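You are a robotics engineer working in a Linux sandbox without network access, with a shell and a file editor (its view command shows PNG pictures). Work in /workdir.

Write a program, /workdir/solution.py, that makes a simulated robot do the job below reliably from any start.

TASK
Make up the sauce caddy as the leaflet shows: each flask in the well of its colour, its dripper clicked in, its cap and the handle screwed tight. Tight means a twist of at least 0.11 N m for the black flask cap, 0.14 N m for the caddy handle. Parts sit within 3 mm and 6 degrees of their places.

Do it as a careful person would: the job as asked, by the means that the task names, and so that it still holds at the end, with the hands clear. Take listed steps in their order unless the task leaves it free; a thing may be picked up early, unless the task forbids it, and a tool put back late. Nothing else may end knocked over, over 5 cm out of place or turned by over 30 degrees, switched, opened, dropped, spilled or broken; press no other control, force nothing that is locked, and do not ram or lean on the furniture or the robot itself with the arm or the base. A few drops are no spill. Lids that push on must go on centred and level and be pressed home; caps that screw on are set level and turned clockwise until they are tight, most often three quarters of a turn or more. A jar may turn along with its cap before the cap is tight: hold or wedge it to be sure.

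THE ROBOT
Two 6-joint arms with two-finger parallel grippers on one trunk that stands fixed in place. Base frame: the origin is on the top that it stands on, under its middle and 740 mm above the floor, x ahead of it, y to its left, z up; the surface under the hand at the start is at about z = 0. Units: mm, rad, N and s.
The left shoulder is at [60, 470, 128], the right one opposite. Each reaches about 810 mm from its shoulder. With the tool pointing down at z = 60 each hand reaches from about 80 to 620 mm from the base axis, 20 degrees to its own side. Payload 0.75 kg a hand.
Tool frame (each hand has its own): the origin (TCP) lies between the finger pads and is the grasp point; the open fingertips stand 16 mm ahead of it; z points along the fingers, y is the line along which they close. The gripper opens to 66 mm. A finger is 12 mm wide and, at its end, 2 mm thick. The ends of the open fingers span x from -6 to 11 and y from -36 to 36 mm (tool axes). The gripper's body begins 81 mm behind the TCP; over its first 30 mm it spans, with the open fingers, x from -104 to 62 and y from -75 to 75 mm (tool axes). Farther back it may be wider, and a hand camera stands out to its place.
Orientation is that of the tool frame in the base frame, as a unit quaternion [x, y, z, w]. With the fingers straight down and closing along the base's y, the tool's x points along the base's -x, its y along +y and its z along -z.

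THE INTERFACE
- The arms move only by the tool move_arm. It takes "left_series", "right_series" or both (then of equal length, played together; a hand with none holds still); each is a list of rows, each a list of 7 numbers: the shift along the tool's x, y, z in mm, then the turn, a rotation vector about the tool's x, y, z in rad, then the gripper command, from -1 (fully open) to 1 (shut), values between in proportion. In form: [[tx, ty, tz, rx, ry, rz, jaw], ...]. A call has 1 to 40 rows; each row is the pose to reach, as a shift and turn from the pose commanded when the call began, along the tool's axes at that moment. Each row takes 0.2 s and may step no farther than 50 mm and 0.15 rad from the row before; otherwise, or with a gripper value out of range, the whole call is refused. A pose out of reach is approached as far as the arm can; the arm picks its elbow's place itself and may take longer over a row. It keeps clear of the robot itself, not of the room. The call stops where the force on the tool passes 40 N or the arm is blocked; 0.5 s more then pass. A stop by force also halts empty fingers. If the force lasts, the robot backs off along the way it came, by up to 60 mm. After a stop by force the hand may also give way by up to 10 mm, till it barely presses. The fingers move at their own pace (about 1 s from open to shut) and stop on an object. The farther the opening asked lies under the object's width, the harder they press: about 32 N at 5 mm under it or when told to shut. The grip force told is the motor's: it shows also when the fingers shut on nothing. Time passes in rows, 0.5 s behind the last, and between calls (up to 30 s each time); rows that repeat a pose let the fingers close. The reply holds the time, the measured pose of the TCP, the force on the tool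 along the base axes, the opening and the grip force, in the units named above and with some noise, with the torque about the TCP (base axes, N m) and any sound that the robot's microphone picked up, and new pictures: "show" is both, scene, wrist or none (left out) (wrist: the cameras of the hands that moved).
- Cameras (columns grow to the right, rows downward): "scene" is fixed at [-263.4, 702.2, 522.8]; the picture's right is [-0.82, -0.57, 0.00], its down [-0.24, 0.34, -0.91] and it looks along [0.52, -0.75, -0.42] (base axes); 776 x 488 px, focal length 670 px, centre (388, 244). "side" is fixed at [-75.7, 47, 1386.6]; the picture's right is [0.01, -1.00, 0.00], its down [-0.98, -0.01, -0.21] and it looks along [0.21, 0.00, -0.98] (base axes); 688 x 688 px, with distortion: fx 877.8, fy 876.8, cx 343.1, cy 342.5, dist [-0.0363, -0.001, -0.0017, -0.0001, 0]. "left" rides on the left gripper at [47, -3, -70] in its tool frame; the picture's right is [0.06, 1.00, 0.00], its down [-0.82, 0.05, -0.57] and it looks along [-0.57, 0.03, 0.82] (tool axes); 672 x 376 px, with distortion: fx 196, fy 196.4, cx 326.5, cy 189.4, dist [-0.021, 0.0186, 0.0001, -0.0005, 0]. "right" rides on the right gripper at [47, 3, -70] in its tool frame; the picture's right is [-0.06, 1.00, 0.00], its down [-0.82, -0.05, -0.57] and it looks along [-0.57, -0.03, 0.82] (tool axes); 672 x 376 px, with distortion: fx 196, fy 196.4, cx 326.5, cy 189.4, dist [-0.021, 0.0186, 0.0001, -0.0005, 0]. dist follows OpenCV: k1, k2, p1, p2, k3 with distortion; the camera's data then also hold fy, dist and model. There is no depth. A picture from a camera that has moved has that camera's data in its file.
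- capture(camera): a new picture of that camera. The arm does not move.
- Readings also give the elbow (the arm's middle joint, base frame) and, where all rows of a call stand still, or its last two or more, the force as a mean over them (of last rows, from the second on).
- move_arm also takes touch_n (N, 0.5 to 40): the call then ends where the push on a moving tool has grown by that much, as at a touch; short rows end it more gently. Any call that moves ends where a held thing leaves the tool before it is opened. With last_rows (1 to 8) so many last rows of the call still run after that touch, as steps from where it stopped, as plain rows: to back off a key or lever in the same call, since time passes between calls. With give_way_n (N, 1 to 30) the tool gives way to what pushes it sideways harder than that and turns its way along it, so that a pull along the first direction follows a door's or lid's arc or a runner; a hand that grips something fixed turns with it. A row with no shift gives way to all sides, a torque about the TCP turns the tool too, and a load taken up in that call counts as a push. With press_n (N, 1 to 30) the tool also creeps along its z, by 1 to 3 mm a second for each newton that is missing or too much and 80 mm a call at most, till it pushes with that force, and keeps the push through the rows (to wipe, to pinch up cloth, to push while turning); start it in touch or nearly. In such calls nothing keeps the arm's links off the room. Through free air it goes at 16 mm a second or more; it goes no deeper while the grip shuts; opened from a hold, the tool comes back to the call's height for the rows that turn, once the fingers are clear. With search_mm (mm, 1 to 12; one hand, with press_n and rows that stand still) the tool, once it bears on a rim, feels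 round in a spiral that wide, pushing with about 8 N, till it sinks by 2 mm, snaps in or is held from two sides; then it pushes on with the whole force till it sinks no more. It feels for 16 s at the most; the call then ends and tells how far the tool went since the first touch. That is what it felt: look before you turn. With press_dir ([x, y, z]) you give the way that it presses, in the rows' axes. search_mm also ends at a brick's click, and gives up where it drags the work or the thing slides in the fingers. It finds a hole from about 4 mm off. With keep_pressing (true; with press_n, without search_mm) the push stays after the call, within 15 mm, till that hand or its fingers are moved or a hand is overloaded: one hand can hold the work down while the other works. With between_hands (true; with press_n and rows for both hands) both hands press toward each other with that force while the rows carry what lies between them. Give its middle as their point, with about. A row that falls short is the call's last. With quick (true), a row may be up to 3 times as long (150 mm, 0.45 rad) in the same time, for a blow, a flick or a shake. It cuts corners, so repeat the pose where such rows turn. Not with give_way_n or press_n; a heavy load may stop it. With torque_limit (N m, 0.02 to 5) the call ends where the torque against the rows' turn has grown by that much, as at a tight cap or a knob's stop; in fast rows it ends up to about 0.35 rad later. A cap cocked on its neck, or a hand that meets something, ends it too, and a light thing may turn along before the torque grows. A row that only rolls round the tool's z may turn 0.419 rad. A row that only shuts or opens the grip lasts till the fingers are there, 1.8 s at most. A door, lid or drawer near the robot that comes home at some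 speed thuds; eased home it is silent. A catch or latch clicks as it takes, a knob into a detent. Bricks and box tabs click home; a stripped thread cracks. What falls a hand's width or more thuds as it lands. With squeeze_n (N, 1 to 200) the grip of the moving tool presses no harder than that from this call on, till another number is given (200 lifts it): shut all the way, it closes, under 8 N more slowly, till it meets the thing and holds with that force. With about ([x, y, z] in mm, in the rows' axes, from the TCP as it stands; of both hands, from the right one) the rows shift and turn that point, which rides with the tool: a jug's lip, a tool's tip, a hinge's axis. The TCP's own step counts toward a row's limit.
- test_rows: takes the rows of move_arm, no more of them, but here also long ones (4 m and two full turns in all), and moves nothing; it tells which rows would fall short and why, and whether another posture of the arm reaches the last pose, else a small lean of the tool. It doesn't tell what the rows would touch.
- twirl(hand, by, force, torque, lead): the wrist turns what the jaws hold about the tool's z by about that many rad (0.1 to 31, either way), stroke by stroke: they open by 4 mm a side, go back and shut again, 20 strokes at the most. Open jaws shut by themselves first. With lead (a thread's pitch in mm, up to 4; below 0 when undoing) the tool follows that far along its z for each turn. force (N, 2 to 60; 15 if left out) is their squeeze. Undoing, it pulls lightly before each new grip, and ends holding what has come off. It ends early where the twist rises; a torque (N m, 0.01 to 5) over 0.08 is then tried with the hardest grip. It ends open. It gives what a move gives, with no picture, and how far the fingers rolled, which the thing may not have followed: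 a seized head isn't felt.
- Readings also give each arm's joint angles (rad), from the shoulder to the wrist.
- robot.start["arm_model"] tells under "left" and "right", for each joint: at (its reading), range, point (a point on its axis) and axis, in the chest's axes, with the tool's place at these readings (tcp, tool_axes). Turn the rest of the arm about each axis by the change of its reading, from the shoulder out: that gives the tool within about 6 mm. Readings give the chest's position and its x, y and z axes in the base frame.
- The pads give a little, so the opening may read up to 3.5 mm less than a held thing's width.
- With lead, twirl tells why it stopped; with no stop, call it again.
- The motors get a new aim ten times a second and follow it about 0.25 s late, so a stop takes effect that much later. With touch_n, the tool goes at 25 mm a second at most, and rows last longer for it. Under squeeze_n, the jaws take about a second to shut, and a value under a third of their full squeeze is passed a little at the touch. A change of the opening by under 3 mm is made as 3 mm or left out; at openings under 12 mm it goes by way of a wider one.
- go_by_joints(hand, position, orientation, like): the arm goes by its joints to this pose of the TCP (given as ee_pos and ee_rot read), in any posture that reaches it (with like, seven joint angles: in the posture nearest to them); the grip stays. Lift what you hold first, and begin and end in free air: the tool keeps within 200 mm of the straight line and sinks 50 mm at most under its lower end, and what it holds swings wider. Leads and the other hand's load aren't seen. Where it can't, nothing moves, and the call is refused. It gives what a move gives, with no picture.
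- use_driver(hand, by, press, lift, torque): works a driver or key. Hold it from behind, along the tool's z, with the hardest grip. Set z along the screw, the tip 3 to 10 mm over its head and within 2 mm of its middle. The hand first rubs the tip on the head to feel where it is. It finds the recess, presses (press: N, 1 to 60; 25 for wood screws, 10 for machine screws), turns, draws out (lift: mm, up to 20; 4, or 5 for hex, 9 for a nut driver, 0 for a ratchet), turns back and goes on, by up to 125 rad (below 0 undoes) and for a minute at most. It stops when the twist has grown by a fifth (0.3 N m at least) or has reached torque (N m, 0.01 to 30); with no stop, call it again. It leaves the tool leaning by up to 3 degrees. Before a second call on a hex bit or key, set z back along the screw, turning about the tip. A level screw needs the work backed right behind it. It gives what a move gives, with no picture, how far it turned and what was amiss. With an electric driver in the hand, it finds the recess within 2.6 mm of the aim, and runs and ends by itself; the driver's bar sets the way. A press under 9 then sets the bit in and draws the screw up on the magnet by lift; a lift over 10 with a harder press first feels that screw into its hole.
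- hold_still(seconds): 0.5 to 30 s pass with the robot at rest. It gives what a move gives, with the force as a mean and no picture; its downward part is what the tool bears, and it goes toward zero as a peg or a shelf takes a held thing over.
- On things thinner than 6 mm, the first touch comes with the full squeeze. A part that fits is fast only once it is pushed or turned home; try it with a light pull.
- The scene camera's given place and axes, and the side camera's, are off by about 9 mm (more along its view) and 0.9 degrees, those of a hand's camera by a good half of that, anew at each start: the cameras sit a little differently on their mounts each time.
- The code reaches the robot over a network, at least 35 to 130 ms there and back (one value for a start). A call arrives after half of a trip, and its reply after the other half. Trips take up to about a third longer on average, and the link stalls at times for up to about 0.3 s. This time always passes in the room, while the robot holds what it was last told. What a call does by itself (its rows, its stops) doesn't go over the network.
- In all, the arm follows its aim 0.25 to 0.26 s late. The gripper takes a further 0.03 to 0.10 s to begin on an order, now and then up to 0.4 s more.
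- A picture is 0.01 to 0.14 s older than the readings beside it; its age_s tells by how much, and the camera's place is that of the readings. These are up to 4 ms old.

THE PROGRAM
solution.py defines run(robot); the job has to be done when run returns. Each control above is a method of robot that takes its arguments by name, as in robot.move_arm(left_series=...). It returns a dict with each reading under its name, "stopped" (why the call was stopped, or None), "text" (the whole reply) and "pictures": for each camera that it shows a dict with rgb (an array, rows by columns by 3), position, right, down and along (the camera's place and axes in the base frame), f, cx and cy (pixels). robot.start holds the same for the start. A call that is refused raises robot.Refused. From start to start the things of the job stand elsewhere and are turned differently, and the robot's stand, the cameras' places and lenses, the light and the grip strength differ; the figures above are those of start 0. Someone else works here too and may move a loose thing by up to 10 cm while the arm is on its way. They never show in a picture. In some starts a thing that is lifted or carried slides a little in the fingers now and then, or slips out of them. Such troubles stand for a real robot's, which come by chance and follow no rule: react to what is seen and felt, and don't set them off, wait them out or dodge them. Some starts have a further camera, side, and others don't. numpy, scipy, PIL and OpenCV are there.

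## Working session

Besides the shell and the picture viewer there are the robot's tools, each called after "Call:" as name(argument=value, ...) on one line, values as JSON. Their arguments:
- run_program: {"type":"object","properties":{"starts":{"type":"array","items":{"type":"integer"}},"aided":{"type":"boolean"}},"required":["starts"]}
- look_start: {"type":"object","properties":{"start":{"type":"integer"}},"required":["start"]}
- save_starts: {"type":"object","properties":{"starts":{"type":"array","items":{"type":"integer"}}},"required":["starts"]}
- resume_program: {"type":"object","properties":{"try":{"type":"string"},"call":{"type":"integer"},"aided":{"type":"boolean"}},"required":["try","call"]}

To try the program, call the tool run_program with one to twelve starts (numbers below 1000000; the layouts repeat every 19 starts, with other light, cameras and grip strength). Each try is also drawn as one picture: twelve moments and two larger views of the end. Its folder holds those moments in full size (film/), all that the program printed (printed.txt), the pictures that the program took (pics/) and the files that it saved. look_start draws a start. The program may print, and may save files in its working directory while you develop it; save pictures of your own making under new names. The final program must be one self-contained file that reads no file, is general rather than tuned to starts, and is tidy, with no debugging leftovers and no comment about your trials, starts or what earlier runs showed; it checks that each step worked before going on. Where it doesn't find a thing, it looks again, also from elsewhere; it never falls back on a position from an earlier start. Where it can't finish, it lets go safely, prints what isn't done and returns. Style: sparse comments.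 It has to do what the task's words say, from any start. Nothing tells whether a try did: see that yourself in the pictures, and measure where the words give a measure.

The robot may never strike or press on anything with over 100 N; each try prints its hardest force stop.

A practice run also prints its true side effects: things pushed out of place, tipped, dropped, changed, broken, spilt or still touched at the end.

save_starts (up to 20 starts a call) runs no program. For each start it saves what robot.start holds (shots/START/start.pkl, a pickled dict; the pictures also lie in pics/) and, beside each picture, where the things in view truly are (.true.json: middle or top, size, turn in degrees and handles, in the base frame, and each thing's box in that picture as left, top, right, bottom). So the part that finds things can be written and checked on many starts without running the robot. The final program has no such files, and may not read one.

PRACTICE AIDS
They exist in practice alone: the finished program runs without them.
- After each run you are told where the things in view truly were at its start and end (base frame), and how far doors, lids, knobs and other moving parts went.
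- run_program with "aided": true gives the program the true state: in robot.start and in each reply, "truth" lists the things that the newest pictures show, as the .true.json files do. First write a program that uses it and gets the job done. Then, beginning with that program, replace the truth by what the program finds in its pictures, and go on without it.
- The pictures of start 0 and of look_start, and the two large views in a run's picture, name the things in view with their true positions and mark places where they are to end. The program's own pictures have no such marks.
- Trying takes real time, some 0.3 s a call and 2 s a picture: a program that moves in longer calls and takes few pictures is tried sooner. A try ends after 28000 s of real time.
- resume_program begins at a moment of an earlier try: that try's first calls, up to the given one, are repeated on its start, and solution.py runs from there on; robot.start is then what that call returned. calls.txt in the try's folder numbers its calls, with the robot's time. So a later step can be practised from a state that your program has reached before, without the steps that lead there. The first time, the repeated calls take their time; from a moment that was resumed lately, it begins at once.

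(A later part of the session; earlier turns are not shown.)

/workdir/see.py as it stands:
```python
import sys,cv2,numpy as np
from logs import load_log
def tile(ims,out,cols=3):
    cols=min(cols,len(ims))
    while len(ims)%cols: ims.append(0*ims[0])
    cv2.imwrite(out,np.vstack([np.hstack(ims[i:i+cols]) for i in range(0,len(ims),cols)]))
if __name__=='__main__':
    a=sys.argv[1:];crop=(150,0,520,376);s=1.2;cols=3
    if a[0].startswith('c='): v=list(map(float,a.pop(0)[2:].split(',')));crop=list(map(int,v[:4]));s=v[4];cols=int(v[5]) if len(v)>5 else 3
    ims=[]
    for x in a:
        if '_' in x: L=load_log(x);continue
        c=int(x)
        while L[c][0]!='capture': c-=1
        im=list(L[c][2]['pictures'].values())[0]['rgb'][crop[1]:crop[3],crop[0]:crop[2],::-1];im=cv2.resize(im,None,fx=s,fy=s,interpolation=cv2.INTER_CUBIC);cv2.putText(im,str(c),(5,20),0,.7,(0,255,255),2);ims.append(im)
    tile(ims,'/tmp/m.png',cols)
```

```bash
cd /workdir && cat src/p6*.py
```

```text
# ---------------------------------------------------------------- handling

def above(T, height):
    return pose(Z * height) @ T


def tip_grip(height, tilt, back=0., beyond=0.):
    """The tool in a standing part's frame, with the fingertips at this height on its axis."""
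    return pose((0, 0, height), downward(0, np.radians(tilt))) @ pose((back - 4, 0, beyond - 16))


def rod_grip(along, tilt, turn):
    """The tool across the rod of a handle whose x axis points down."""
    return pose((3.5, 0, along), spin(1, np.radians(tilt) + np.pi / 2) @ spin(2, turn)) @ pose((-4, 0, -16))


class Way:
    """How a kind of part is handled.

    Grips come with their costs; spare ones serve only to lay the part anew, in one of its rests on the table.
    Spreads and lifts are for taking and for leaving it; the last spread is for a part that lies.
    Slides are the moves that it may make in the fingers, play those on its seat.
    """

    def __init__(self, grips, spares, rests, count, widths, spreads, lifts, mouth, slides, play=(), foot=0, mass=0.):
        self.grips, self.spares, self.rests = grips, [(grip, 12) for grip in spares], rests
        self.turns, self.widths, self.spreads, self.lifts = turns(count), np.array(widths), spreads, lifts
        self.mouth, self.slides, self.play, self.foot, self.mass = mouth, slides, play, foot * Z, mass

    def spread(self, place, end=0):
        return self.spreads[end if lean(place) < 1 else -1]


class Thread:
    """How a kind of part is screwed: grips with their costs, its heights when loose and tight, the twist it needs."""

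    def __init__(self, grips, pitch, rest, seat, twist):
        self.grips, self.pitch, self.rest, self.seat, self.twist = grips, pitch, rest, seat, twist


SLID = np.array([1.5, .3, 2, .01, .05, .02])
SWUNG = np.array([2.5, .3, 2, .01, .15, .02])
ROLLED = np.array([1.5, .3, 1.2, .05, .07, .02])
TILTS = (0, 10, 20, 30, 40, 50)
WAYS = {
    FLASK: Way(
        grips=[(tip_grip(66, tilt, 2), (tilt - 10) / 4) for tilt in TILTS[1:]],
        spares=[*(tip_grip(58, tilt, beyond=6) for tilt in (-40, 50, -90, 90)),
                *(turns(8)[1] @ tip_grip(58, tilt, beyond=9) for tilt in (-40, 50, -90, 90))],
        rests=[np.eye(4), *turns(8) @ LYING[FLASK]],
        count=4, widths=[41.5, 53], spreads=(66, 53, 66), lifts=(72, 50), mouth=32,
        slides=[SLID, 4 * SLID], mass=.15),
    DRIPPER: Way(
        grips=[(tip_grip(5.7 + tilt / 13, tilt), tilt / 3) for tilt in TILTS],
        spares=[tip_grip(min(4.5 + abs(tilt) / 15, 10.5), tilt, beyond=2)
                for tilt in (-40, -65, 75, -90, 90, -115, 115)],
        rests=[pose(8 * Z), *turns(8) @ LYING[DRIPPER]],
        count=24, widths=[10.5], spreads=(32, 28, 28), lifts=(36, 22), mouth=8, slides=[SLID / 2], foot=-8),
    CAP: Way(
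        grips=[(tip_grip(10, tilt, -tilt / 20), tilt / 4) for tilt in TILTS],
        spares=[tip_grip(17, tilt, beyond=5) for tilt in (-40, 50, -90, 90, -130, 140)],
        rests=[np.eye(4), *turns(8) @ LYING[CAP]],
        count=24, widths=[27.5], spreads=(56, 44, 37), lifts=(45, 35), mouth=8,
        slides=[SLID, SWUNG], play=[level(2, 0, .17, 2)]),
    HANDLE: Way(
        grips=[(rod_grip(along, tilt, turn), abs(tilt) / 4 + abs(along - 85) / 20 + 20 * (along + 2 * tilt > 100))
               for along in (85, 50, 120) for tilt in (0, -20, 20, -35, 35) for turn in (0, np.pi)],
        spares=[], rests=turns(8) @ LYING[HANDLE],
        count=24, widths=[8.5], spreads=(32, 46, 32), lifts=(50, 12), mouth=6.5, slides=[SLID, 4 * SLID]),
}
THREADS = {
    CAP: Thread(
        grips=[(tip_grip(6 + tilt / 12, tilt, 3 - tilt / 7), tilt / 5) for tilt in TILTS[:4]],
        pitch=3.5, rest=CAP_REST, seat=CAP_SEAT, twist=.11),
    HANDLE: Thread(
        grips=[(tip_grip(158.5, tilt, 3, beyond=16), tilt / 4) for tilt in TILTS[:4]],
        pitch=1.25, rest=HANDLE_REST, seat=HANDLE_SEAT, twist=.14),
}
TWIST_MARGIN = .05
NOTCHES = 48
SUNK = 3.


class Hands(Finder):
    """Takes things up and brings them where they belong."""

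    def ends(self, arm, thing, place, grip, end):
        """The best turn, and its cost, for taking (end 0) or leaving (end 1) a thing at a place."""
        way = WAYS[thing.model]
        cost = self.station(arm, place @ way.turns @ grip, way.lifts[end], way.spread(place, end), [thing])
        return way.turns[cost.argmin()], cost.min()

    def plan(self, thing, start, goal, arms=None):
        """The cheapest (cost, arm, grip) that takes the thing from a place to its goal."""
        best = (np.inf, None, None)
        for grip, cost in WAYS[thing.model].grips:
            for arm in arms or self.arms:
                if cost < best[0]:
                    turn, taking = self.ends(arm, thing, start, grip, 0)
                    total = cost + taking + (self.ends(arm, thing, goal, grip, 1)[1] if taking < np.inf else 0)
                    if total < best[0]:
                        best = (total, arm, turn @ grip)
        return best

    def need(self, arm, thing, *others):
        """Looks at a thing that must be in its place."""
        if thing in self.look(arm, thing, *others) and self.look(arm, thing):
            self.sought = thing
            raise Trouble('the %s is not where it was' % thing.name)

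    def take(self, arm, thing, grip):
        way, planned = WAYS[thing.model], thing.place()
        arm.grip(way.spread(planned))
        self.travel(arm, above(planned @ grip, way.lifts[0]))
        thing.root().loosen(level(.5, .005))
        self.need(arm, thing)
        if norm((thing.place() @ grip - planned @ grip)[:3, 3]) > 6:
            raise Trouble('the %s has been moved' % thing.name)
        arm.slide(above(thing.place() @ grip, 12), 18)
        self.look(arm, thing)
        arm.slide(thing.place() @ grip, 6)
        arm.settle(thing.place() @ grip, (4, 0, 16), .8, 1.3)
        arm.grip(0, squeeze_n=200)
        if abs(arm.opening - way.widths).min() > 4:
            self.sought = thing
            raise Trouble('the fingers did not close on the %s' % thing.name)
        self.attach(arm, thing)
        self.look(arm, thing)
        arm.load = way.mass
        arm.slide(above(arm.place(), way.lifts[0]), 12)
        self.look(arm, thing)

    def attach(self, arm, thing):
        """The closing fingers push the thing about a little and centre it between them."""
        arm.gripped = arm.opening
        thing.root().loosen(level(1.5, .01))
        thing.hand_to(arm)
        thing.play = [ROLLED] if thing is self.handle and self.held_by_knob() else WAYS[thing.model].slides
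        thing.loosen([.2, .5, .2, .005, .006, .012])
        origin, axis = thing.local[:3, 3], thing.local[:3, 2]
        gripped = origin - axis * (origin @ axis)
        slope = np.r_[Y, np.cross(gripped, Y)] @ twists(thing.local)
        H = np.eye(len(self.belief.P))[thing.slot]
        self.belief.fuse(H, np.outer(slope, slope) / .09, -slope * gripped[1] / .09)

    def approach(self, arm, thing, place, bonus=0):
        """Brings the held thing over a place in the cheapest of its turns; returns that turn."""
        way = WAYS[thing.model]
        tools = place @ way.turns @ inv(thing.local)
        cost = self.station(arm, tools, way.lifts[1], way.spreads[1], [thing]) - bonus
        if cost.min() == np.inf:
            raise Trouble('the %s cannot be brought to its place in this grip' % thing.name)
        self.travel(arm, above(tools[cost.argmin()], way.lifts[1]))
        return way.turns[cost.argmin()]

    def approach_watched(self, arm, thing, place):
        """A long thing swings unseen by its holder, so the other arm looks on from the side, if it can.

        Returns the thing's turn and who watches.
        """
        way, watcher = WAYS[thing.model], self.other(arm)
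        rod = apply(above(place, way.lifts[1]), np.linspace(0, 2, 12)[:, None] * thing.model.middle)
        stands = [tipped(180 - tilt) @ pose(-away * Z) for tilt in (45, 60) for away in (150, 200)]
        posts = np.vstack([pose(rod.mean(0), place[:3, :3]) @ turns(36) @ stand for stand in stands])
        views = inv(posts @ watcher.eye())
        sight = (self.station(watcher, posts, 1, OPEN, ()) < 8) * 200 / apply(views, rod[0])[:, 2]
        for k in np.flatnonzero(sight):
            sight[k] *= 1 - hidden(apply(views[k], rod), self.blockers(views[k], thing)).mean()

        def worth(tools):
            return sight * abs(np.cross(Z, tools[..., :3, 1]) @ posts[:, :3, 1].T)

        turn = self.approach(arm, thing, place, 10 * worth(place @ way.turns @ inv(thing.local)).max(1))
        choice = worth(arm.place()) * (self.room(watcher, watcher.solve(posts), OPEN) > 25)
        if not choice.any():
            return turn, []
        watcher.grip(OPEN)
        self.travel(watcher, posts[choice.argmax()], alone=False)
        thing.loosen(thing.play[0] / 2)
        return turn, [watcher]

    def mate(self, arm, thing, base, seat):
        """Brings the held thing over its seat on the base and lowers it until it has gone in."""
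        way = WAYS[thing.model]
        if thing is self.handle:
            turn, watchers = self.approach_watched(arm, thing, base.place() @ seat)
        else:
            turn, watchers = self.approach(arm, thing, base.place() @ seat), []

        def goal(height, aside=0):
            return pose(height * Z + aside) @ base.place() @ seat @ turn @ inv(thing.local)

        def offset():
            return (thing.place() - base.place() @ seat)[:3, 3]

        def depth():
            return way.mouth - offset()[2]

        def look():
            base.root().loosen(level(.3, .003))
            base.loosen(level(.3, .003))
            self.need(arm, base, thing)
            for watcher in watchers:
                self.look(watcher, thing)

        across, along = .5 * goal(0)[:3, 1], np.cross(Z, goal(0)[:3, 1]) * (.55 if watchers else 1)
        look()
        arm.slide(goal(way.mouth + 11), 10)
        for attempt in range(20):
            look()
            # Later tries spiral outward, most along the line of sight, where one camera tells least.
            angle, radius = 2.4 * (attempt - 2), max(0, attempt - 1) ** .5
            aside = radius * (np.cos(angle) * along + np.sin(angle) * across)
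            foot = apply(thing.local, way.foot)
            arm.slide(goal(way.mouth + 4, aside), 4)
            arm.settle(goal(way.mouth + 4, aside), foot, .7, 2.5)
            before = offset()  #dev
            for push in (5.5, 9):
                arm.slide(goal(way.mouth - push, aside), 4, touching=True)
                self.say('mate', thing.name, attempt, before - way.mouth * Z, apply(arm.place(), foot) - apply(goal(way.mouth), foot), arm.force())  #dev
                if depth() > SUNK or arm.force()[2] > 5.5 or thing is self.handle and depth() < 1.5:
                    break
            # A thing that slides in the fingers feels like one that sinks, so only a look can tell.
            thing.loosen(thing.play[0] / 2)
            if depth() > SUNK:
                look()
                self.say('sunk', depth(), offset())  #dev
                if depth() > SUNK - 1 and norm(offset()[:2]) < 6:
                    return goal
            if depth() < -2:
                thing.local = inv(arm.place()) @ above(thing.place(), depth() + 1)
            arm.slide(above(arm.place(), 11 + depth()), 6, touching=True)
        raise Trouble('the %s does not go into its place' % thing.name)

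    def release(self, arm, thing, base, seat):
        way = WAYS[thing.model]
        local = inv(base.place() @ seat) @ thing.place()
        arm.grip(way.spreads[1])
        thing.put(seat @ pose(R=spin(2, heading(local))), level(.5, .02, .002, .5), base, way.play)
        arm.rise(way.lifts[0])

    def press(self, arm, tip, forces):
        """Pushes straight down with growing force until something snaps; whether it did."""
        q, start, side = arm.q, apply(arm.place(), tip), np.zeros(3)
        for force in forces:
            stopped = arm.push(q, tip, side - force * Z)
            gone, snapped = apply(arm.place(), tip) - start, 'snap' in arm.reply['text']
            side -= .3 * gone * (1, 1, 0)
            if snapped or stopped or gone[2] < -8:
                break
        self.say('press', force, gone, arm.force(), snapped, stopped)  #dev
        arm.push(q, tip, np.zeros(3))
        return snapped

    def free_places(self, thing, count):
        """For each of a thing's rests, so many places on the table with room all round."""
        grid = np.array([(x, y, 0) for x in range(140, 441, 50) for y in range(-350, 351, 50)], float)
        found = []
        for rest in WAYS[thing.model].rests:
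            places = pose(grid) @ rest
            gap = self.clearance(apply(places, skin(thing.model)[::5, :3]), thing).min(1)
            cost = norm(grid - (270, thing.place()[1, 3] / 4, 0), axis=1) - 2 * np.minimum(gap, 80)
            found += [places[k] for k in np.argsort(cost) if gap[k] > 32][:count * (1 if lean(rest) else 3)]
        return found

    def set_down(self, arm, thing, places, costs=0):
        """Leaves the held thing at the cheapest of the places."""
        way = WAYS[thing.model]
        slant = tipped(-15 * (thing is self.handle and self.held_by_knob()))
        options = [self.ends(arm, thing, place @ slant, inv(thing.local), 0) for place in places]
        costs = costs + np.array([cost for _, cost in options])
        if costs.min(initial=np.inf) == np.inf:
            raise Trouble('there is no place to put the %s down' % thing.name)
        place, (turn, _) = places[costs.argmin()], options[costs.argmin()]
        self.travel(arm, above(place @ slant @ turn @ inv(thing.local), 25))
        self.look(arm, thing)
        goal = place @ slant @ turn @ inv(thing.local)
        arm.slide(above(goal, 7), 8)
        arm.slide(above(goal, -2.5), 4, touching=True)
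        arm.grip(max(way.spread(place), arm.opening + 9))
        thing.put(place @ turn, level(2.5, .08))
        arm.rise(way.lifts[0])
        self.need(arm, thing)

    def relay(self, thing, goal, arms=None):
        """Lays a thing anew on the table: the first hop of its cheapest way to a goal, which the arms are to reach."""
        way, places = WAYS[thing.model], [thing.place(), *self.free_places(thing, 5)]
        holds = [(arm, grip, cost) for arm in self.arms for grip, cost in way.grips + way.spares]
        ends = np.array([[self.ends(arm, thing, place, grip, 0)[1] + cost / 2 for arm, grip, cost in holds]
                         for place in places])
        hops = 15 + (ends[:, None] + ends).min(-1)
        onward = np.array([np.inf] + [2 * self.plan(thing, place, goal, arms)[0] for place in places[1:]])
        for _ in range(2):
            onward[1:] = np.minimum(onward, (hops + onward).min(1))[1:]
        best = (hops[0] + onward).argmin()
        if best == 0:
            raise Trouble('the %s is out of reach' % thing.name)
        arm, grip, _ = holds[(ends[0] + ends[best]).argmin()]
        self.say('relay', thing.name, np.degrees(lean(places[0])), arm.name, 180 - np.degrees(lean(grip)), places[best][:3, 2:].T.ravel(), hops[0, best], onward[best])  #dev
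        self.take(arm, thing, self.ends(arm, thing, places[0], grip, 0)[0] @ grip)
        self.set_down(arm, thing, places, onward)

    def held_by_knob(self):
        return self.handle.held() and inv(self.handle.local)[2, 3] > 145

    def pass_handle(self, giver, meeting, grip):
        """The giver holds the handle out by its rod and the other hand takes it by the knob."""
        handle, taker, way = self.handle, self.other(giver), WAYS[HANDLE]
        turn, cost = self.ends(giver, handle, meeting, inv(handle.local), 1)
        if cost == np.inf:
            raise Trouble('the handle cannot be held out in this grip')
        self.travel(giver, meeting @ turn @ inv(handle.local))
        self.look(giver, handle)
        cost = self.station(taker, handle.place() @ way.turns @ grip, 1, 56, [handle], alone=False)
        if cost.min() == np.inf:
            raise Trouble('the knob cannot be reached')
        grip = way.turns[cost.argmin()] @ grip
        taker.grip(56)
        self.travel(taker, handle.place() @ above(grip, 55), alone=False)
        for height in (20, 0):
            self.look(taker, handle)
            taker.slide(handle.place() @ above(grip, height), 12)
        self.look(taker, handle)
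        taker.settle(handle.place() @ grip)
        taker.grip(0, squeeze_n=200)
        if abs(taker.opening - 28) > 4:
            taker.grip(56)
            taker.slide(handle.place() @ above(grip, 55))
            raise Trouble('the fingers did not close on the knob')
        giver.grip(36)
        self.attach(taker, handle)
        handle.loosen([.7, .3, .7, .01, .02, .001])
        giver.slide(giver.place() @ pose((0, 0, -60)))
        self.look(taker, handle)
        self.look(giver, handle)
        self.park(giver)

    def strokes(self, thing, origin):
        """The best arm, grip and clockwise run of turns for screwing a thing that stands at the origin."""
        best, circle = (np.inf, None, None, None), turns(NOTCHES)[::-1]
        for arm in self.arms:
            for grip, cost in THREADS[thing.model].grips:
                tools = pose(origin) @ circle @ grip
                costs = self.station(arm, tools, 25, 44, [thing])
                costs[abs(arm.solve(tools)[:, 5]) > 2.6] = np.inf
                for count in (4, 8, 12, 16, 24, 32):
                    runs = (np.arange(NOTCHES)[:, None] + np.arange(count + 2)) % NOTCHES
                    totals = cost + costs[runs].max(1) + 80 / count
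                    if totals.min() < best[0]:
                        best = (totals.min(), arm, grip, circle[runs[totals.argmin()]])
        if best[1] is None:
            raise Trouble('neither hand has room to screw the %s' % thing.name)
        return best[1:]

    def straighten(self, arm, thing, grips):
        """Looks at a thing on its thread, and while it leans, pinches it upright with the best of the grips."""
        base, rest = thing.parent, pose(THREADS[thing.model].rest * Z)

        def over_seat(grip):
            return pose((base.place() @ rest)[:3, 3]) @ grip

        arm.grip(56)
        for _ in range(4):
            self.travel(arm, above(over_seat(grips[len(grips) // 2]), 25))
            self.need(arm, thing)
            self.say('lean', np.degrees(lean(thing.local)), thing.local[:3, 3])  #dev
            if lean(thing.local) < .12:
                thing.play = ()
                return
            tool = over_seat(grips[abs(grips[:, :3, 1] @ thing.place()[:3, 2]).argmax()])
            self.travel(arm, above(tool, 25))
            arm.slide(tool, 8)
            arm.grip(0, squeeze_n=15)
            arm.slide(above(tool, -3), 3, touching=True)
            arm.grip(56)
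            thing.put(rest, level(.5, 0, .01, 1.5), base, thing.play)
            base.root().loosen(level(.5, .005))
            arm.rise(25)
        raise Trouble('the %s does not stand upright' % thing.name)

    def stroke(self, arm, centre, pitch, last, idle):
        """Turns the shut hand clockwise from the first notch on; returns the notch reached and the twists at a stop.

        Twists that are read while the thread runs freely are added to idle.
        """
        at, axis, start, high = 1, pose(centre), arm.place(), []
        while at < last and len(high) < 3:
            notches = np.arange(at, min(at + (1 if high else 8), last)) + 1
            gone = (notches - 1) / NOTCHES
            path = axis @ pose(-gone[:, None] * pitch * Z, spin(2, -2 * np.pi * gone)) @ inv(axis) @ start
            limit = {} if high else {'torque_limit': .07}
            stopped = arm.follow(arm.solve(path), touching=True, onset=.008, **limit)
            at = notches[norm((path - arm.place())[:, :3, :3], axis=(1, 2)).argmin()]
            self.say('   turn', at, arm.twist(), arm.opening, arm.force(), (arm.place() - path[at - notches[0]])[:3, 3], stopped)  #dev
            if arm.opening < 23:
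                break
            if stopped or high or arm.twist() > np.median(idle) + .11:
                high.append(arm.twist())
            else:
                idle.append(arm.twist())
        return at, high

    def screw(self, thing):
        """Turns a thing, stroke by stroke, until the twist is enough; the grip slips before a thread strips."""
        thread = THREADS[thing.model]
        arm, grip, run = self.strokes(thing, thing.place()[:3, 3])
        self.say('strokes', thing.name, arm.name, 180 - np.degrees(lean(grip)), len(run))  #dev
        head = grip[2, 3] * Z

        def tools(notches):
            return pose(apply(thing.place(), head) - head) @ run[notches] @ grip

        at, turned, idle, peaks, tight = len(run) // 2, 0, [], [], False
        self.straighten(arm, thing, run @ grip)
        arm.grip(44)
        arm.slide(tools(at), 10)
        while turned < 6 * NOTCHES and not tight:
            arm.follow(arm.pace(np.vstack([arm.q, arm.solve(tools(np.arange(at, -1, -1)))]), 25, .14))
            self.look(arm, thing)
            arm.slide(tools(1))
            idle.append(arm.twist())
            arm.settle(tools(1), tolerance=.8)
            arm.grip(0, squeeze_n=19 + 2 * len(peaks))
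            if abs(arm.opening - 27.5) > 4:
                raise Trouble('the fingers did not close on the %s' % thing.name)
            at, high = self.stroke(arm, apply(thing.place(), head), thread.pitch, len(run) - 1, idle)
            turned += at - 1
            peaks = peaks + [peak - np.median(idle) for peak in high] if high else []
            tight = sum(peak >= thread.twist + TWIST_MARGIN for peak in peaks) > 1
            arm.grip(44)
            thing.local = above(thing.local, -(at - 1) * thread.pitch / NOTCHES)
            thing.local[2, 3] = max(thing.local[2, 3], thread.seat)
            thing.root().loosen(level(.5, .005))
            thing.parent.loosen(level(.4, .01))
            thing.loosen(level(.2, 0, .005, .8))
            self.say(' stroke', turned, '/'.join('%.2f' % p for p in sorted(peaks + [0, 0])[-2:]).replace('0.', '.'), np.median(idle), thing.local[:3, 3])  #dev
        arm.rise(25)
        self.need(arm, thing)
        self.say('screwed', thing.local[:3, 3], np.degrees(lean(thing.local)))  #dev
        if not tight or thing.local[2, 3] > thread.seat + 3.5:
            raise Trouble('the %s is not screwed tight' % thing.name)
```

```bash
cd /workdir && cat src/p4*.py && cat exp/full.py && cat exp/r.py && cat pv.py
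```

```text
# ---------------------------------------------------------------- the work place

def hand_points(opening):
    """Points on the fingers and the gripper's body, each with the gap it should keep."""
    rows = []
    for d in (0, 5, 11, 18, 26, 35, 46, 58, 72, 86):
        for x in np.linspace(-0.6 - .32 * d, 9.4 + .21 * d, 2 + (d > 15)):
            for y in (opening / 2 + .08 * d, opening / 2 + 1.4 + min(.4 * d, 8 + .3 * d)):
                rows += [(x, side * y, 16 - d, 1.5 + d / 25) for side in (-1, 1)]
    for x in np.linspace(-104, 62, 9):
        for y in np.linspace(-75, 75, 8):
            rows += [(x, y, z, 5) for z in (-81, -110, -150) if z == -81 or x in (-104, 62) or abs(y) == 75]
    return np.array(rows + [(47, y, -70, 14) for y in (-12, 12)])


def skin(model):
    rows = [np.c_[perimeter(*size)[0][::14, :2] + (x, y)] for x, y, _, _, *size in model.solids]
    return np.array([(*p, z, 3) for ring, solid in zip(rows, model.solids) for p in ring
                     for z in np.linspace(solid[2], solid[3], 2 + int((solid[3] - solid[2]) / 20))])


FIXTURES = Model([(0, 0, 0, 110, 54, 54, 54), (-12, 0, 0, 900, 42, 36, 36),
                  (40, 470, 0, 60, 125, 105, 90), (40, -470, 0, 60, 125, 105, 90),
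                  (60, 470, 0, 200, 70, 70, 70), (60, -470, 0, 200, 70, 70, 70)])
SURVEYS = [[(230, 40, -80, 0), (260, 170, -90, 0), (350, 200, 0, 0), (400, 330, -20, 15), (260, 340, -90, 0),
            (220, 200, 0, 0), (60, 230, 0, 0)],
           [(330, 420, -45, 0), (400, 260, -45, 10), (300, 110, -45, 5), (170, 110, -45, 0), (130, 250, -100, 0)]]
SURVEY_HEIGHT = 290
SEEN, SURE = 0.5, 0.7
LOOSE = [level(1.5, .03), level(6, .12)]
SEATED = level(1, .02, .01, 1.5)


def share_of(things):
    return sum(thing.share * thing.count for thing in things) / max(sum(thing.count for thing in things), 1)


class Cell:
    """Knows where things are, looks at them, and moves the arms clear of them."""

    def __init__(self, robot):
        self.robot, self.belief = robot, Belief()
        self.arms = [Arm(robot, self.belief, name) for name in ('left', 'right')]
        self.things, self.sought = [], None
        self.leaflet = self.thing('leaflet', LEAFLET)
        self.caddy, self.holder = self.thing('caddy', CADDY), self.thing('holder', HOLDER)
        self.flasks = {colour: self.thing(colour + ' flask', FLASK) for colour in WELLS}
        self.drippers = [self.thing('dripper', DRIPPER) for _ in WELLS]
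        self.caps = [self.thing('cap', CAP) for _ in WELLS]
        self.handle = self.thing('handle', HANDLE)

    def thing(self, name, model):
        self.things.append(Thing(self.belief, name, model))
        return self.things[-1]

    def known(self, *but):
        return [thing for thing in self.things if thing.root().local is not None and thing not in but]

    def clearance(self, points, thing):
        """The distance from each point to all that does not ride on the thing."""
        return np.min([distance(other.model.solids, apply(inv(other.place()), points)) for other in self.known()
                       if not other.rides_on(thing)] + [distance(FIXTURES.solids, points)], 0)

    def other(self, arm):
        return self.arms[arm is self.arms[0]]

    def load_of(self, arm):
        return next((thing for thing in self.known() if thing.parent is arm), None)

    def free_arms(self):
        return [arm for arm in self.arms if not self.load_of(arm)]

    def blockers(self, view, thing):
        return [(view @ other.place(), other.model) for other in self.known(thing)]

    def match(self, shot, thing):
        arm = shot.arm
        arm.stand_as_in(shot)
        view, place = inv(arm.place() @ arm.eye()), thing.place()
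        H = inv(twists(place)) @ (thing.jacobian() - arm.jacobian(camera=True))
        model = LOOSE_DRIPPER if thing.model is DRIPPER and not thing.parent else thing.model
        return Match(shot, model, view @ place, H @ self.belief.P @ H.T, self.blockers(view, thing)), H

    def measure(self, shot, things):
        """Updates things from a shot; returns the share of their edges that it shows in place."""
        for thing in things:
            match, H = self.match(shot, thing)
            thing.share, thing.count = match.share * (match.surprise < 24), match.count
            thing.match = match  #dev
            if thing.share >= SEEN:
                self.belief.fuse(H, match.information, match.pull)
        return share_of(things)

    def track(self, shot, thing, slacks=()):
        """Measures a thing with all that it is part of; a move by a slack is believed if that fits clearly better."""
        root = thing.root()
        group = sorted((other for other in self.known() if other.rides_on(root)),
                       key=lambda other: (other is not root, other.rides_on(thing)))
        shot.arm.stand_as_in(shot)
        before = self.belief.save()
        self.measure(shot, group)
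        allowed = None  #dev
        plays = thing.play if thing is root else [SEATED, *thing.play]
        for loose, slack in [(thing, slack) for slack in plays] + [(root, slack) for slack in slacks]:
            moved = [other for other in group if other.rides_on(loose)]
            best, after = share_of(moved), self.belief.save()
            if best < SURE:
                self.belief.load(before)
                loose.loosen(slack)
                self.measure(shot, group)
                if share_of(moved) <= max(best + 0.13, SEEN):
                    self.belief.load(after)
                else:  #dev
                    allowed = slack  #dev
        self.note(group, share_of(group), allowed)  #dev
        return share_of(group) >= SEEN and thing.share >= .8 * SEEN

    def look(self, arm, *things):
        """Takes a picture and measures the things in it; returns those that it does not show."""
        shot = arm.shoot()
        if not any(thing.rides_on(self.caddy) for thing in things):
            self.track(shot, self.caddy)
        return [thing for thing in things if not self.track(shot, thing, () if thing.held() else LOOSE)]

    def fit_fingers(self, arm, shots):
        """Finds the camera's place on the hand from the fingers in the mean of the shots."""
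        fingers = Thing(self.belief, 'fingers', finger_model(shots[0].opening))
        fingers.put(np.eye(4), np.zeros(6), arm)
        mean = copy.copy(shots[-1])
        mean.rgb, mean.blurs = np.mean([shot.rgb for shot in shots], 0), {}
        match, H = self.match(mean, fingers)
        if match.share < 0.5:
            raise Trouble('the fingers of the %s hand are not where they should be' % arm.name)
        self.belief.fuse(H, match.information, match.pull)
        for shot in shots:
            shot.cover()

    def room(self, arm, q, opening, ignore=(), carried=None, alone=False):
        """The least gap, beyond the gaps to be kept, of the hand, the forearm and what is carried."""
        marks = hand_points(opening)
        if carried is not None:
            model, hold = carried
            marks = np.vstack([marks, np.c_[apply(hold, skin(model)[:, :3]), skin(model)[:, 3]]])
        T, _, joints = forward(q + arm.bend(q), arm.error[STRETCH])
        share = np.linspace(0, 1, 8)[:, None]
        forearm = joints[:, 2:3] * (1 - share) + joints[:, 3:4] * share
        points = apply(arm.base(), np.concatenate([apply(T, marks[:, :3]), forearm], 1))
        keep = np.tile(np.r_[marks[:, 3], [45] * 8], (len(q), 1))
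        gap = np.minimum(points[..., 2] + 1, 200) - keep
        obstacles = [(thing.place(), thing.model) for thing in self.known(*ignore) if not thing.rides_on(arm)]
        if not alone:
            obstacles.append((self.other(arm).place(), OTHER_HAND))
        for place, model in obstacles + [(np.eye(4), FIXTURES)]:
            near = norm(points - apply(place, model.middle), axis=-1) < model.size + 60
            if near.any():
                apart = distance(model.solids, apply(inv(place), points[near])) - keep[near]
                gap[near] = np.minimum(gap[near], apart)
        return gap.min(1)

    def station(self, arm, tools, lift, opening, ignore, alone=True):
        """The cost of working at each of these tool poses, infinite where the arm cannot."""
        cost = np.full(len(tools), np.inf)
        able = arm.reaches(above(tools, -4)) & arm.reaches(above(tools, lift))
        if able.any():
            q = arm.solve(np.concatenate([above(tools[able], height) for height in (0, lift / 2, lift)]))
            room = self.room(arm, q, opening, ignore, alone=alone).reshape(3, -1).min(0)
            elbow, forearm, wrist, roll = q[able.sum():-able.sum(), 2:].T
            posture = .4 * abs(roll) + abs(forearm) + 60 * np.maximum(0, 1 - elbow) ** 2 + 8 * np.maximum(0, .6 - wrist)
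            cost[able] = np.where(room > 0, posture + .5 * np.maximum(0, 10 - room), np.inf)
        return cost

    def route(self, arm, goal):
        """A dense joint path to the joint values of the goal: up, if need be toward open ground, across and down."""
        held = self.load_of(arm)
        carried = held and (held.model, held.local)
        tip = held.local[:3, 3] if held else 16 * Z
        ends = np.array([arm.q, goal])
        room = self.room(arm, ends, arm.opening, carried=carried)
        upright = held and held.model is FLASK and lean(arm.place(ends) @ held.local).max() < .5
        best = (-np.inf, None)
        for inward in (0, 80, 160, 240):
            for height in (0, 70, 120, 170, 200, 240, 290):
                legs = []
                for T in arm.place(ends):
                    leg = arm.upward(T, tip, max(0, height - apply(T, tip)[2]))
                    top, home = arm.place(leg[-1]), (np.array([300, 260 * arm.side, 0]) - T[:3, 3]) * (1, 1, 0)
                    legs.append(np.vstack([leg, arm.tool_line(top, pose(unit(home) * min(norm(home), inward)) @ top)]))
                path = np.vstack([legs[0], arm.joint_line(legs[0][-1], legs[1][-1]), legs[1][::-1]])
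                tool = arm.place(path)
                if upright:
                    axis = (tool @ held.local)[:, :3, 2]
                    back = unit(np.cross(axis, Z)) * np.maximum(lean(tool @ held.local) - .2, 0)[:, None]
                    path = arm.solve(pose(tool[:, :3, 3], rot(back) @ tool[:, :3, :3]))
                path = np.clip(path, np.minimum(LOW - .08, ends.min(0)), np.maximum(HIGH + .03, ends.max(0)))
                tool = arm.place(path)
                if abs(np.diff(path, axis=0)).max() > .3 or upright and lean(tool @ held.local).max() > .55:
                    continue
                away = norm(tool[:, None, :3, 3] - tool[[0, -1], :3, 3], axis=-1)
                wanted = np.minimum(np.minimum(room - 1.5, 2) + .25 * np.maximum(away - 10, 0), 18).min(1)
                gaps = self.room(arm, path, arm.opening, carried=carried)
                if (gaps >= wanted).all():
                    return path
                if gaps.min() > min(room.min() - 1.5, -1):
                    best = max(best, ((gaps - wanted).min(), path), key=lambda option: option[0])
        if best[1] is None:
            raise Trouble('no free way for the %s arm' % arm.name)
        return best[1]

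    def travel(self, arm, goal, speed=36, alone=True):
        if alone:
            self.park(self.other(arm))
        arm.parked = False
        arm.follow(arm.pace(self.route(arm, arm.solve(goal)), speed))

    def park(self, arm):
        if not arm.parked:
            held = self.load_of(arm)
            tilt = np.pi - lean(held.local) if held and held.model is FLASK else 0
            self.travel(arm, pose((270 + 200 * np.sin(tilt), 440 * arm.side, 310), downward(0, tilt)), 42, alone=False)
            arm.parked = True

    def sweep(self, arm, views):
        shots = []
        for x, y, yaw, tilt in views:
            self.travel(arm, pose((x, y * arm.side, SURVEY_HEIGHT), downward(*np.radians([yaw * arm.side, tilt]))), 42)
            shots.append(arm.shoot())
        return shots


import pickle, time, sys, traceback, os
np.set_printoptions(precision=2,suppress=True,linewidth=200)
class Logged:
    def __init__(s,robot):
        s.r=robot;s.start=robot.start;s.Refused=robot.Refused;s.n=0;s.t=0;os.makedirs('log',exist_ok=True);s.f=open('log/00000.pk','wb');s.put('start',{},robot.start);s.truth=[]
    def put(s,*e):
        if s.f.tell()>3e7: s.f.close();s.f=open('log/%05d.pk'%s.n,'wb')
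        pickle.dump(e,s.f);s.f.flush()
    def __getattr__(s,name):
        def call(**k):
            o=getattr(s.r,name)(**k);s.n+=1;s.t=o.get('t',s.t);s.put(name,k,o);s.truth=o.get('truth') or s.truth
            extra=[l for l in o['text'].split('\n') if 'sound' in l.lower() or 'heard' in l.lower()]
            if o.get('stopped') or extra: s.c.say('!!',o.get('stopped'),*extra)
            return o
        return call
class Dev(Job):
    def __init__(s,robot):
        s.out=open('say.txt','w');robot.c=s;Arm.log=staticmethod(lambda *w:s.say('       ',*w));super().__init__(robot)
    def say(s,*w): print('%d %.0fs'%(s.robot.n,s.robot.t),*[round(x,3) if isinstance(x,float) else x for x in w],file=s.out,flush=True)
    def say_find(s,t,p,sh): s.say('   find',t.name,p[:2,3].round(),round(sh,2))
    def note(s,group,best,a):
        g=[t for t in group if t.match.count>=10]
        if g: s.say('      look %.2f%s'%(best,'' if a is None else ' SLACK %.1f'%a[0]),' | '.join('%s n%d %.2f su%.0f %s'%(t.name[:6],t.match.count,t.match.share,t.match.surprise,np.round(t.match.step[:3],1)) for t in g))
    def attempt(s,step,*a):
        try: step(*a);ok=True;s.say('OK',step.__name__)
        except (Trouble,s.robot.Refused) as e:
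            s.say('TROUBLE',step.__name__,e,'<',' '.join('%s:%d'%(f.name,f.lineno) for f in traceback.extract_tb(sys.exc_info()[2])[1:]));print(s.robot.n,e);ok=False
            s.troubles=getattr(s,'troubles',0)+1
            if s.troubles>MAX_TROUBLES: raise SystemExit
        s.dump();return ok
    def dump(c):
        ids=c.arms+c.things;n=c.things[-1].slot.stop
        d=dict(P=c.belief.P[:n,:n],sought=c.sought and ids.index(c.sought),done=[ids.index(t) for t in c.done],
           arms=[{k:getattr(a,k) for k in ('error','table_colour','jaw','load','slack','q_seen','mount','aimed','doubt','gripped','q','opening','reply','parked')} for a in c.arms],
           things=[(t.parent and ids.index(t.parent),t.local) for t in c.things],play=[t.play for t in c.things])
        os.makedirs('ck',exist_ok=True);pickle.dump(d,open('ck/%d.ck'%c.robot.n,'wb'))
    def restore(c,path):
        d=pickle.load(open(path,'rb'));ids=c.arms+c.things
        c.belief.P=d['P'];c.sought=d.get('sought') and ids[d['sought']];c.done={ids[k] for k in d['done']}
        for a,v in zip(c.arms,d['arms']): a.__dict__.update({k:x for k,x in v.items() if x is not None})
        for t,(p,l) in zip(c.things,d['things']): t.parent=None if p is None else ids[p];t.local=l
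        for t,p in zip(c.things,d.get('play',[])): t.play=p
        for a in c.free_arms(): a.gripped=0.
        c.survey=lambda:None
MAX_TROUBLES=8
RESUME=None
def run(robot):
    t0=time.process_time();r=Logged(robot)
    if RESUME: r.start=pickle.load(open('/workdir/shots/0/start.pkl','rb'))
    c=Dev(r)
    if RESUME: c.restore('/workdir/runs/%s/ck/%d.ck'%RESUME)
    try: print('missing',c.work())
    except SystemExit: print('gave up')
    except Exception: traceback.print_exc(file=sys.stdout);traceback.print_exc(file=c.out)
    print('cpu %.0f calls %d'%(time.process_time()-t0,r.n))
RESUME=('041_start142',233);MAX_TROUBLES=5
_mate=Dev.mate;_k=[0]
def mate(s,arm,thing,base,seat):
    if thing.model is CAP:
        _k[0]+=1
        seat=seat@pose(8*Z)@turns(4)[_k[0]%4]@tipped([0,12,16,10,20][min(_k[0],4)])@pose(-8*Z)
    return _mate(s,arm,thing,base,seat)
Dev.mate=mate
def _h(s,*a): raise SystemExit
Dev.screw_handle=_h
"""pv.py run lo hi count : montage of saved pictures"""
import sys,glob,cv2,numpy as np
from see import tile
a=sys.argv[1:];ims=[]
while a:
    r,lo,hi,n=a[0],*map(int,a[1:4]);a=a[4:]
    F=sorted((int(f.split('/')[-1].split('_')[0]),f) for f in glob.glob('runs/%s/pics/*t.png'%r));F=[f for f in F if lo<=f[0]<=hi]
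    for k in sorted(set(np.linspace(0,len(F)-1,n).astype(int))):
        im=cv2.imread(F[k][1])[0:290,190:470].copy();cv2.putText(im,r[-4:]+' '+F[k][1].split('/')[-1][:5],(5,20),0,.6,(0,255,255),2);ims.append(im)
tile(ims,'/tmp/m.png',6)
```

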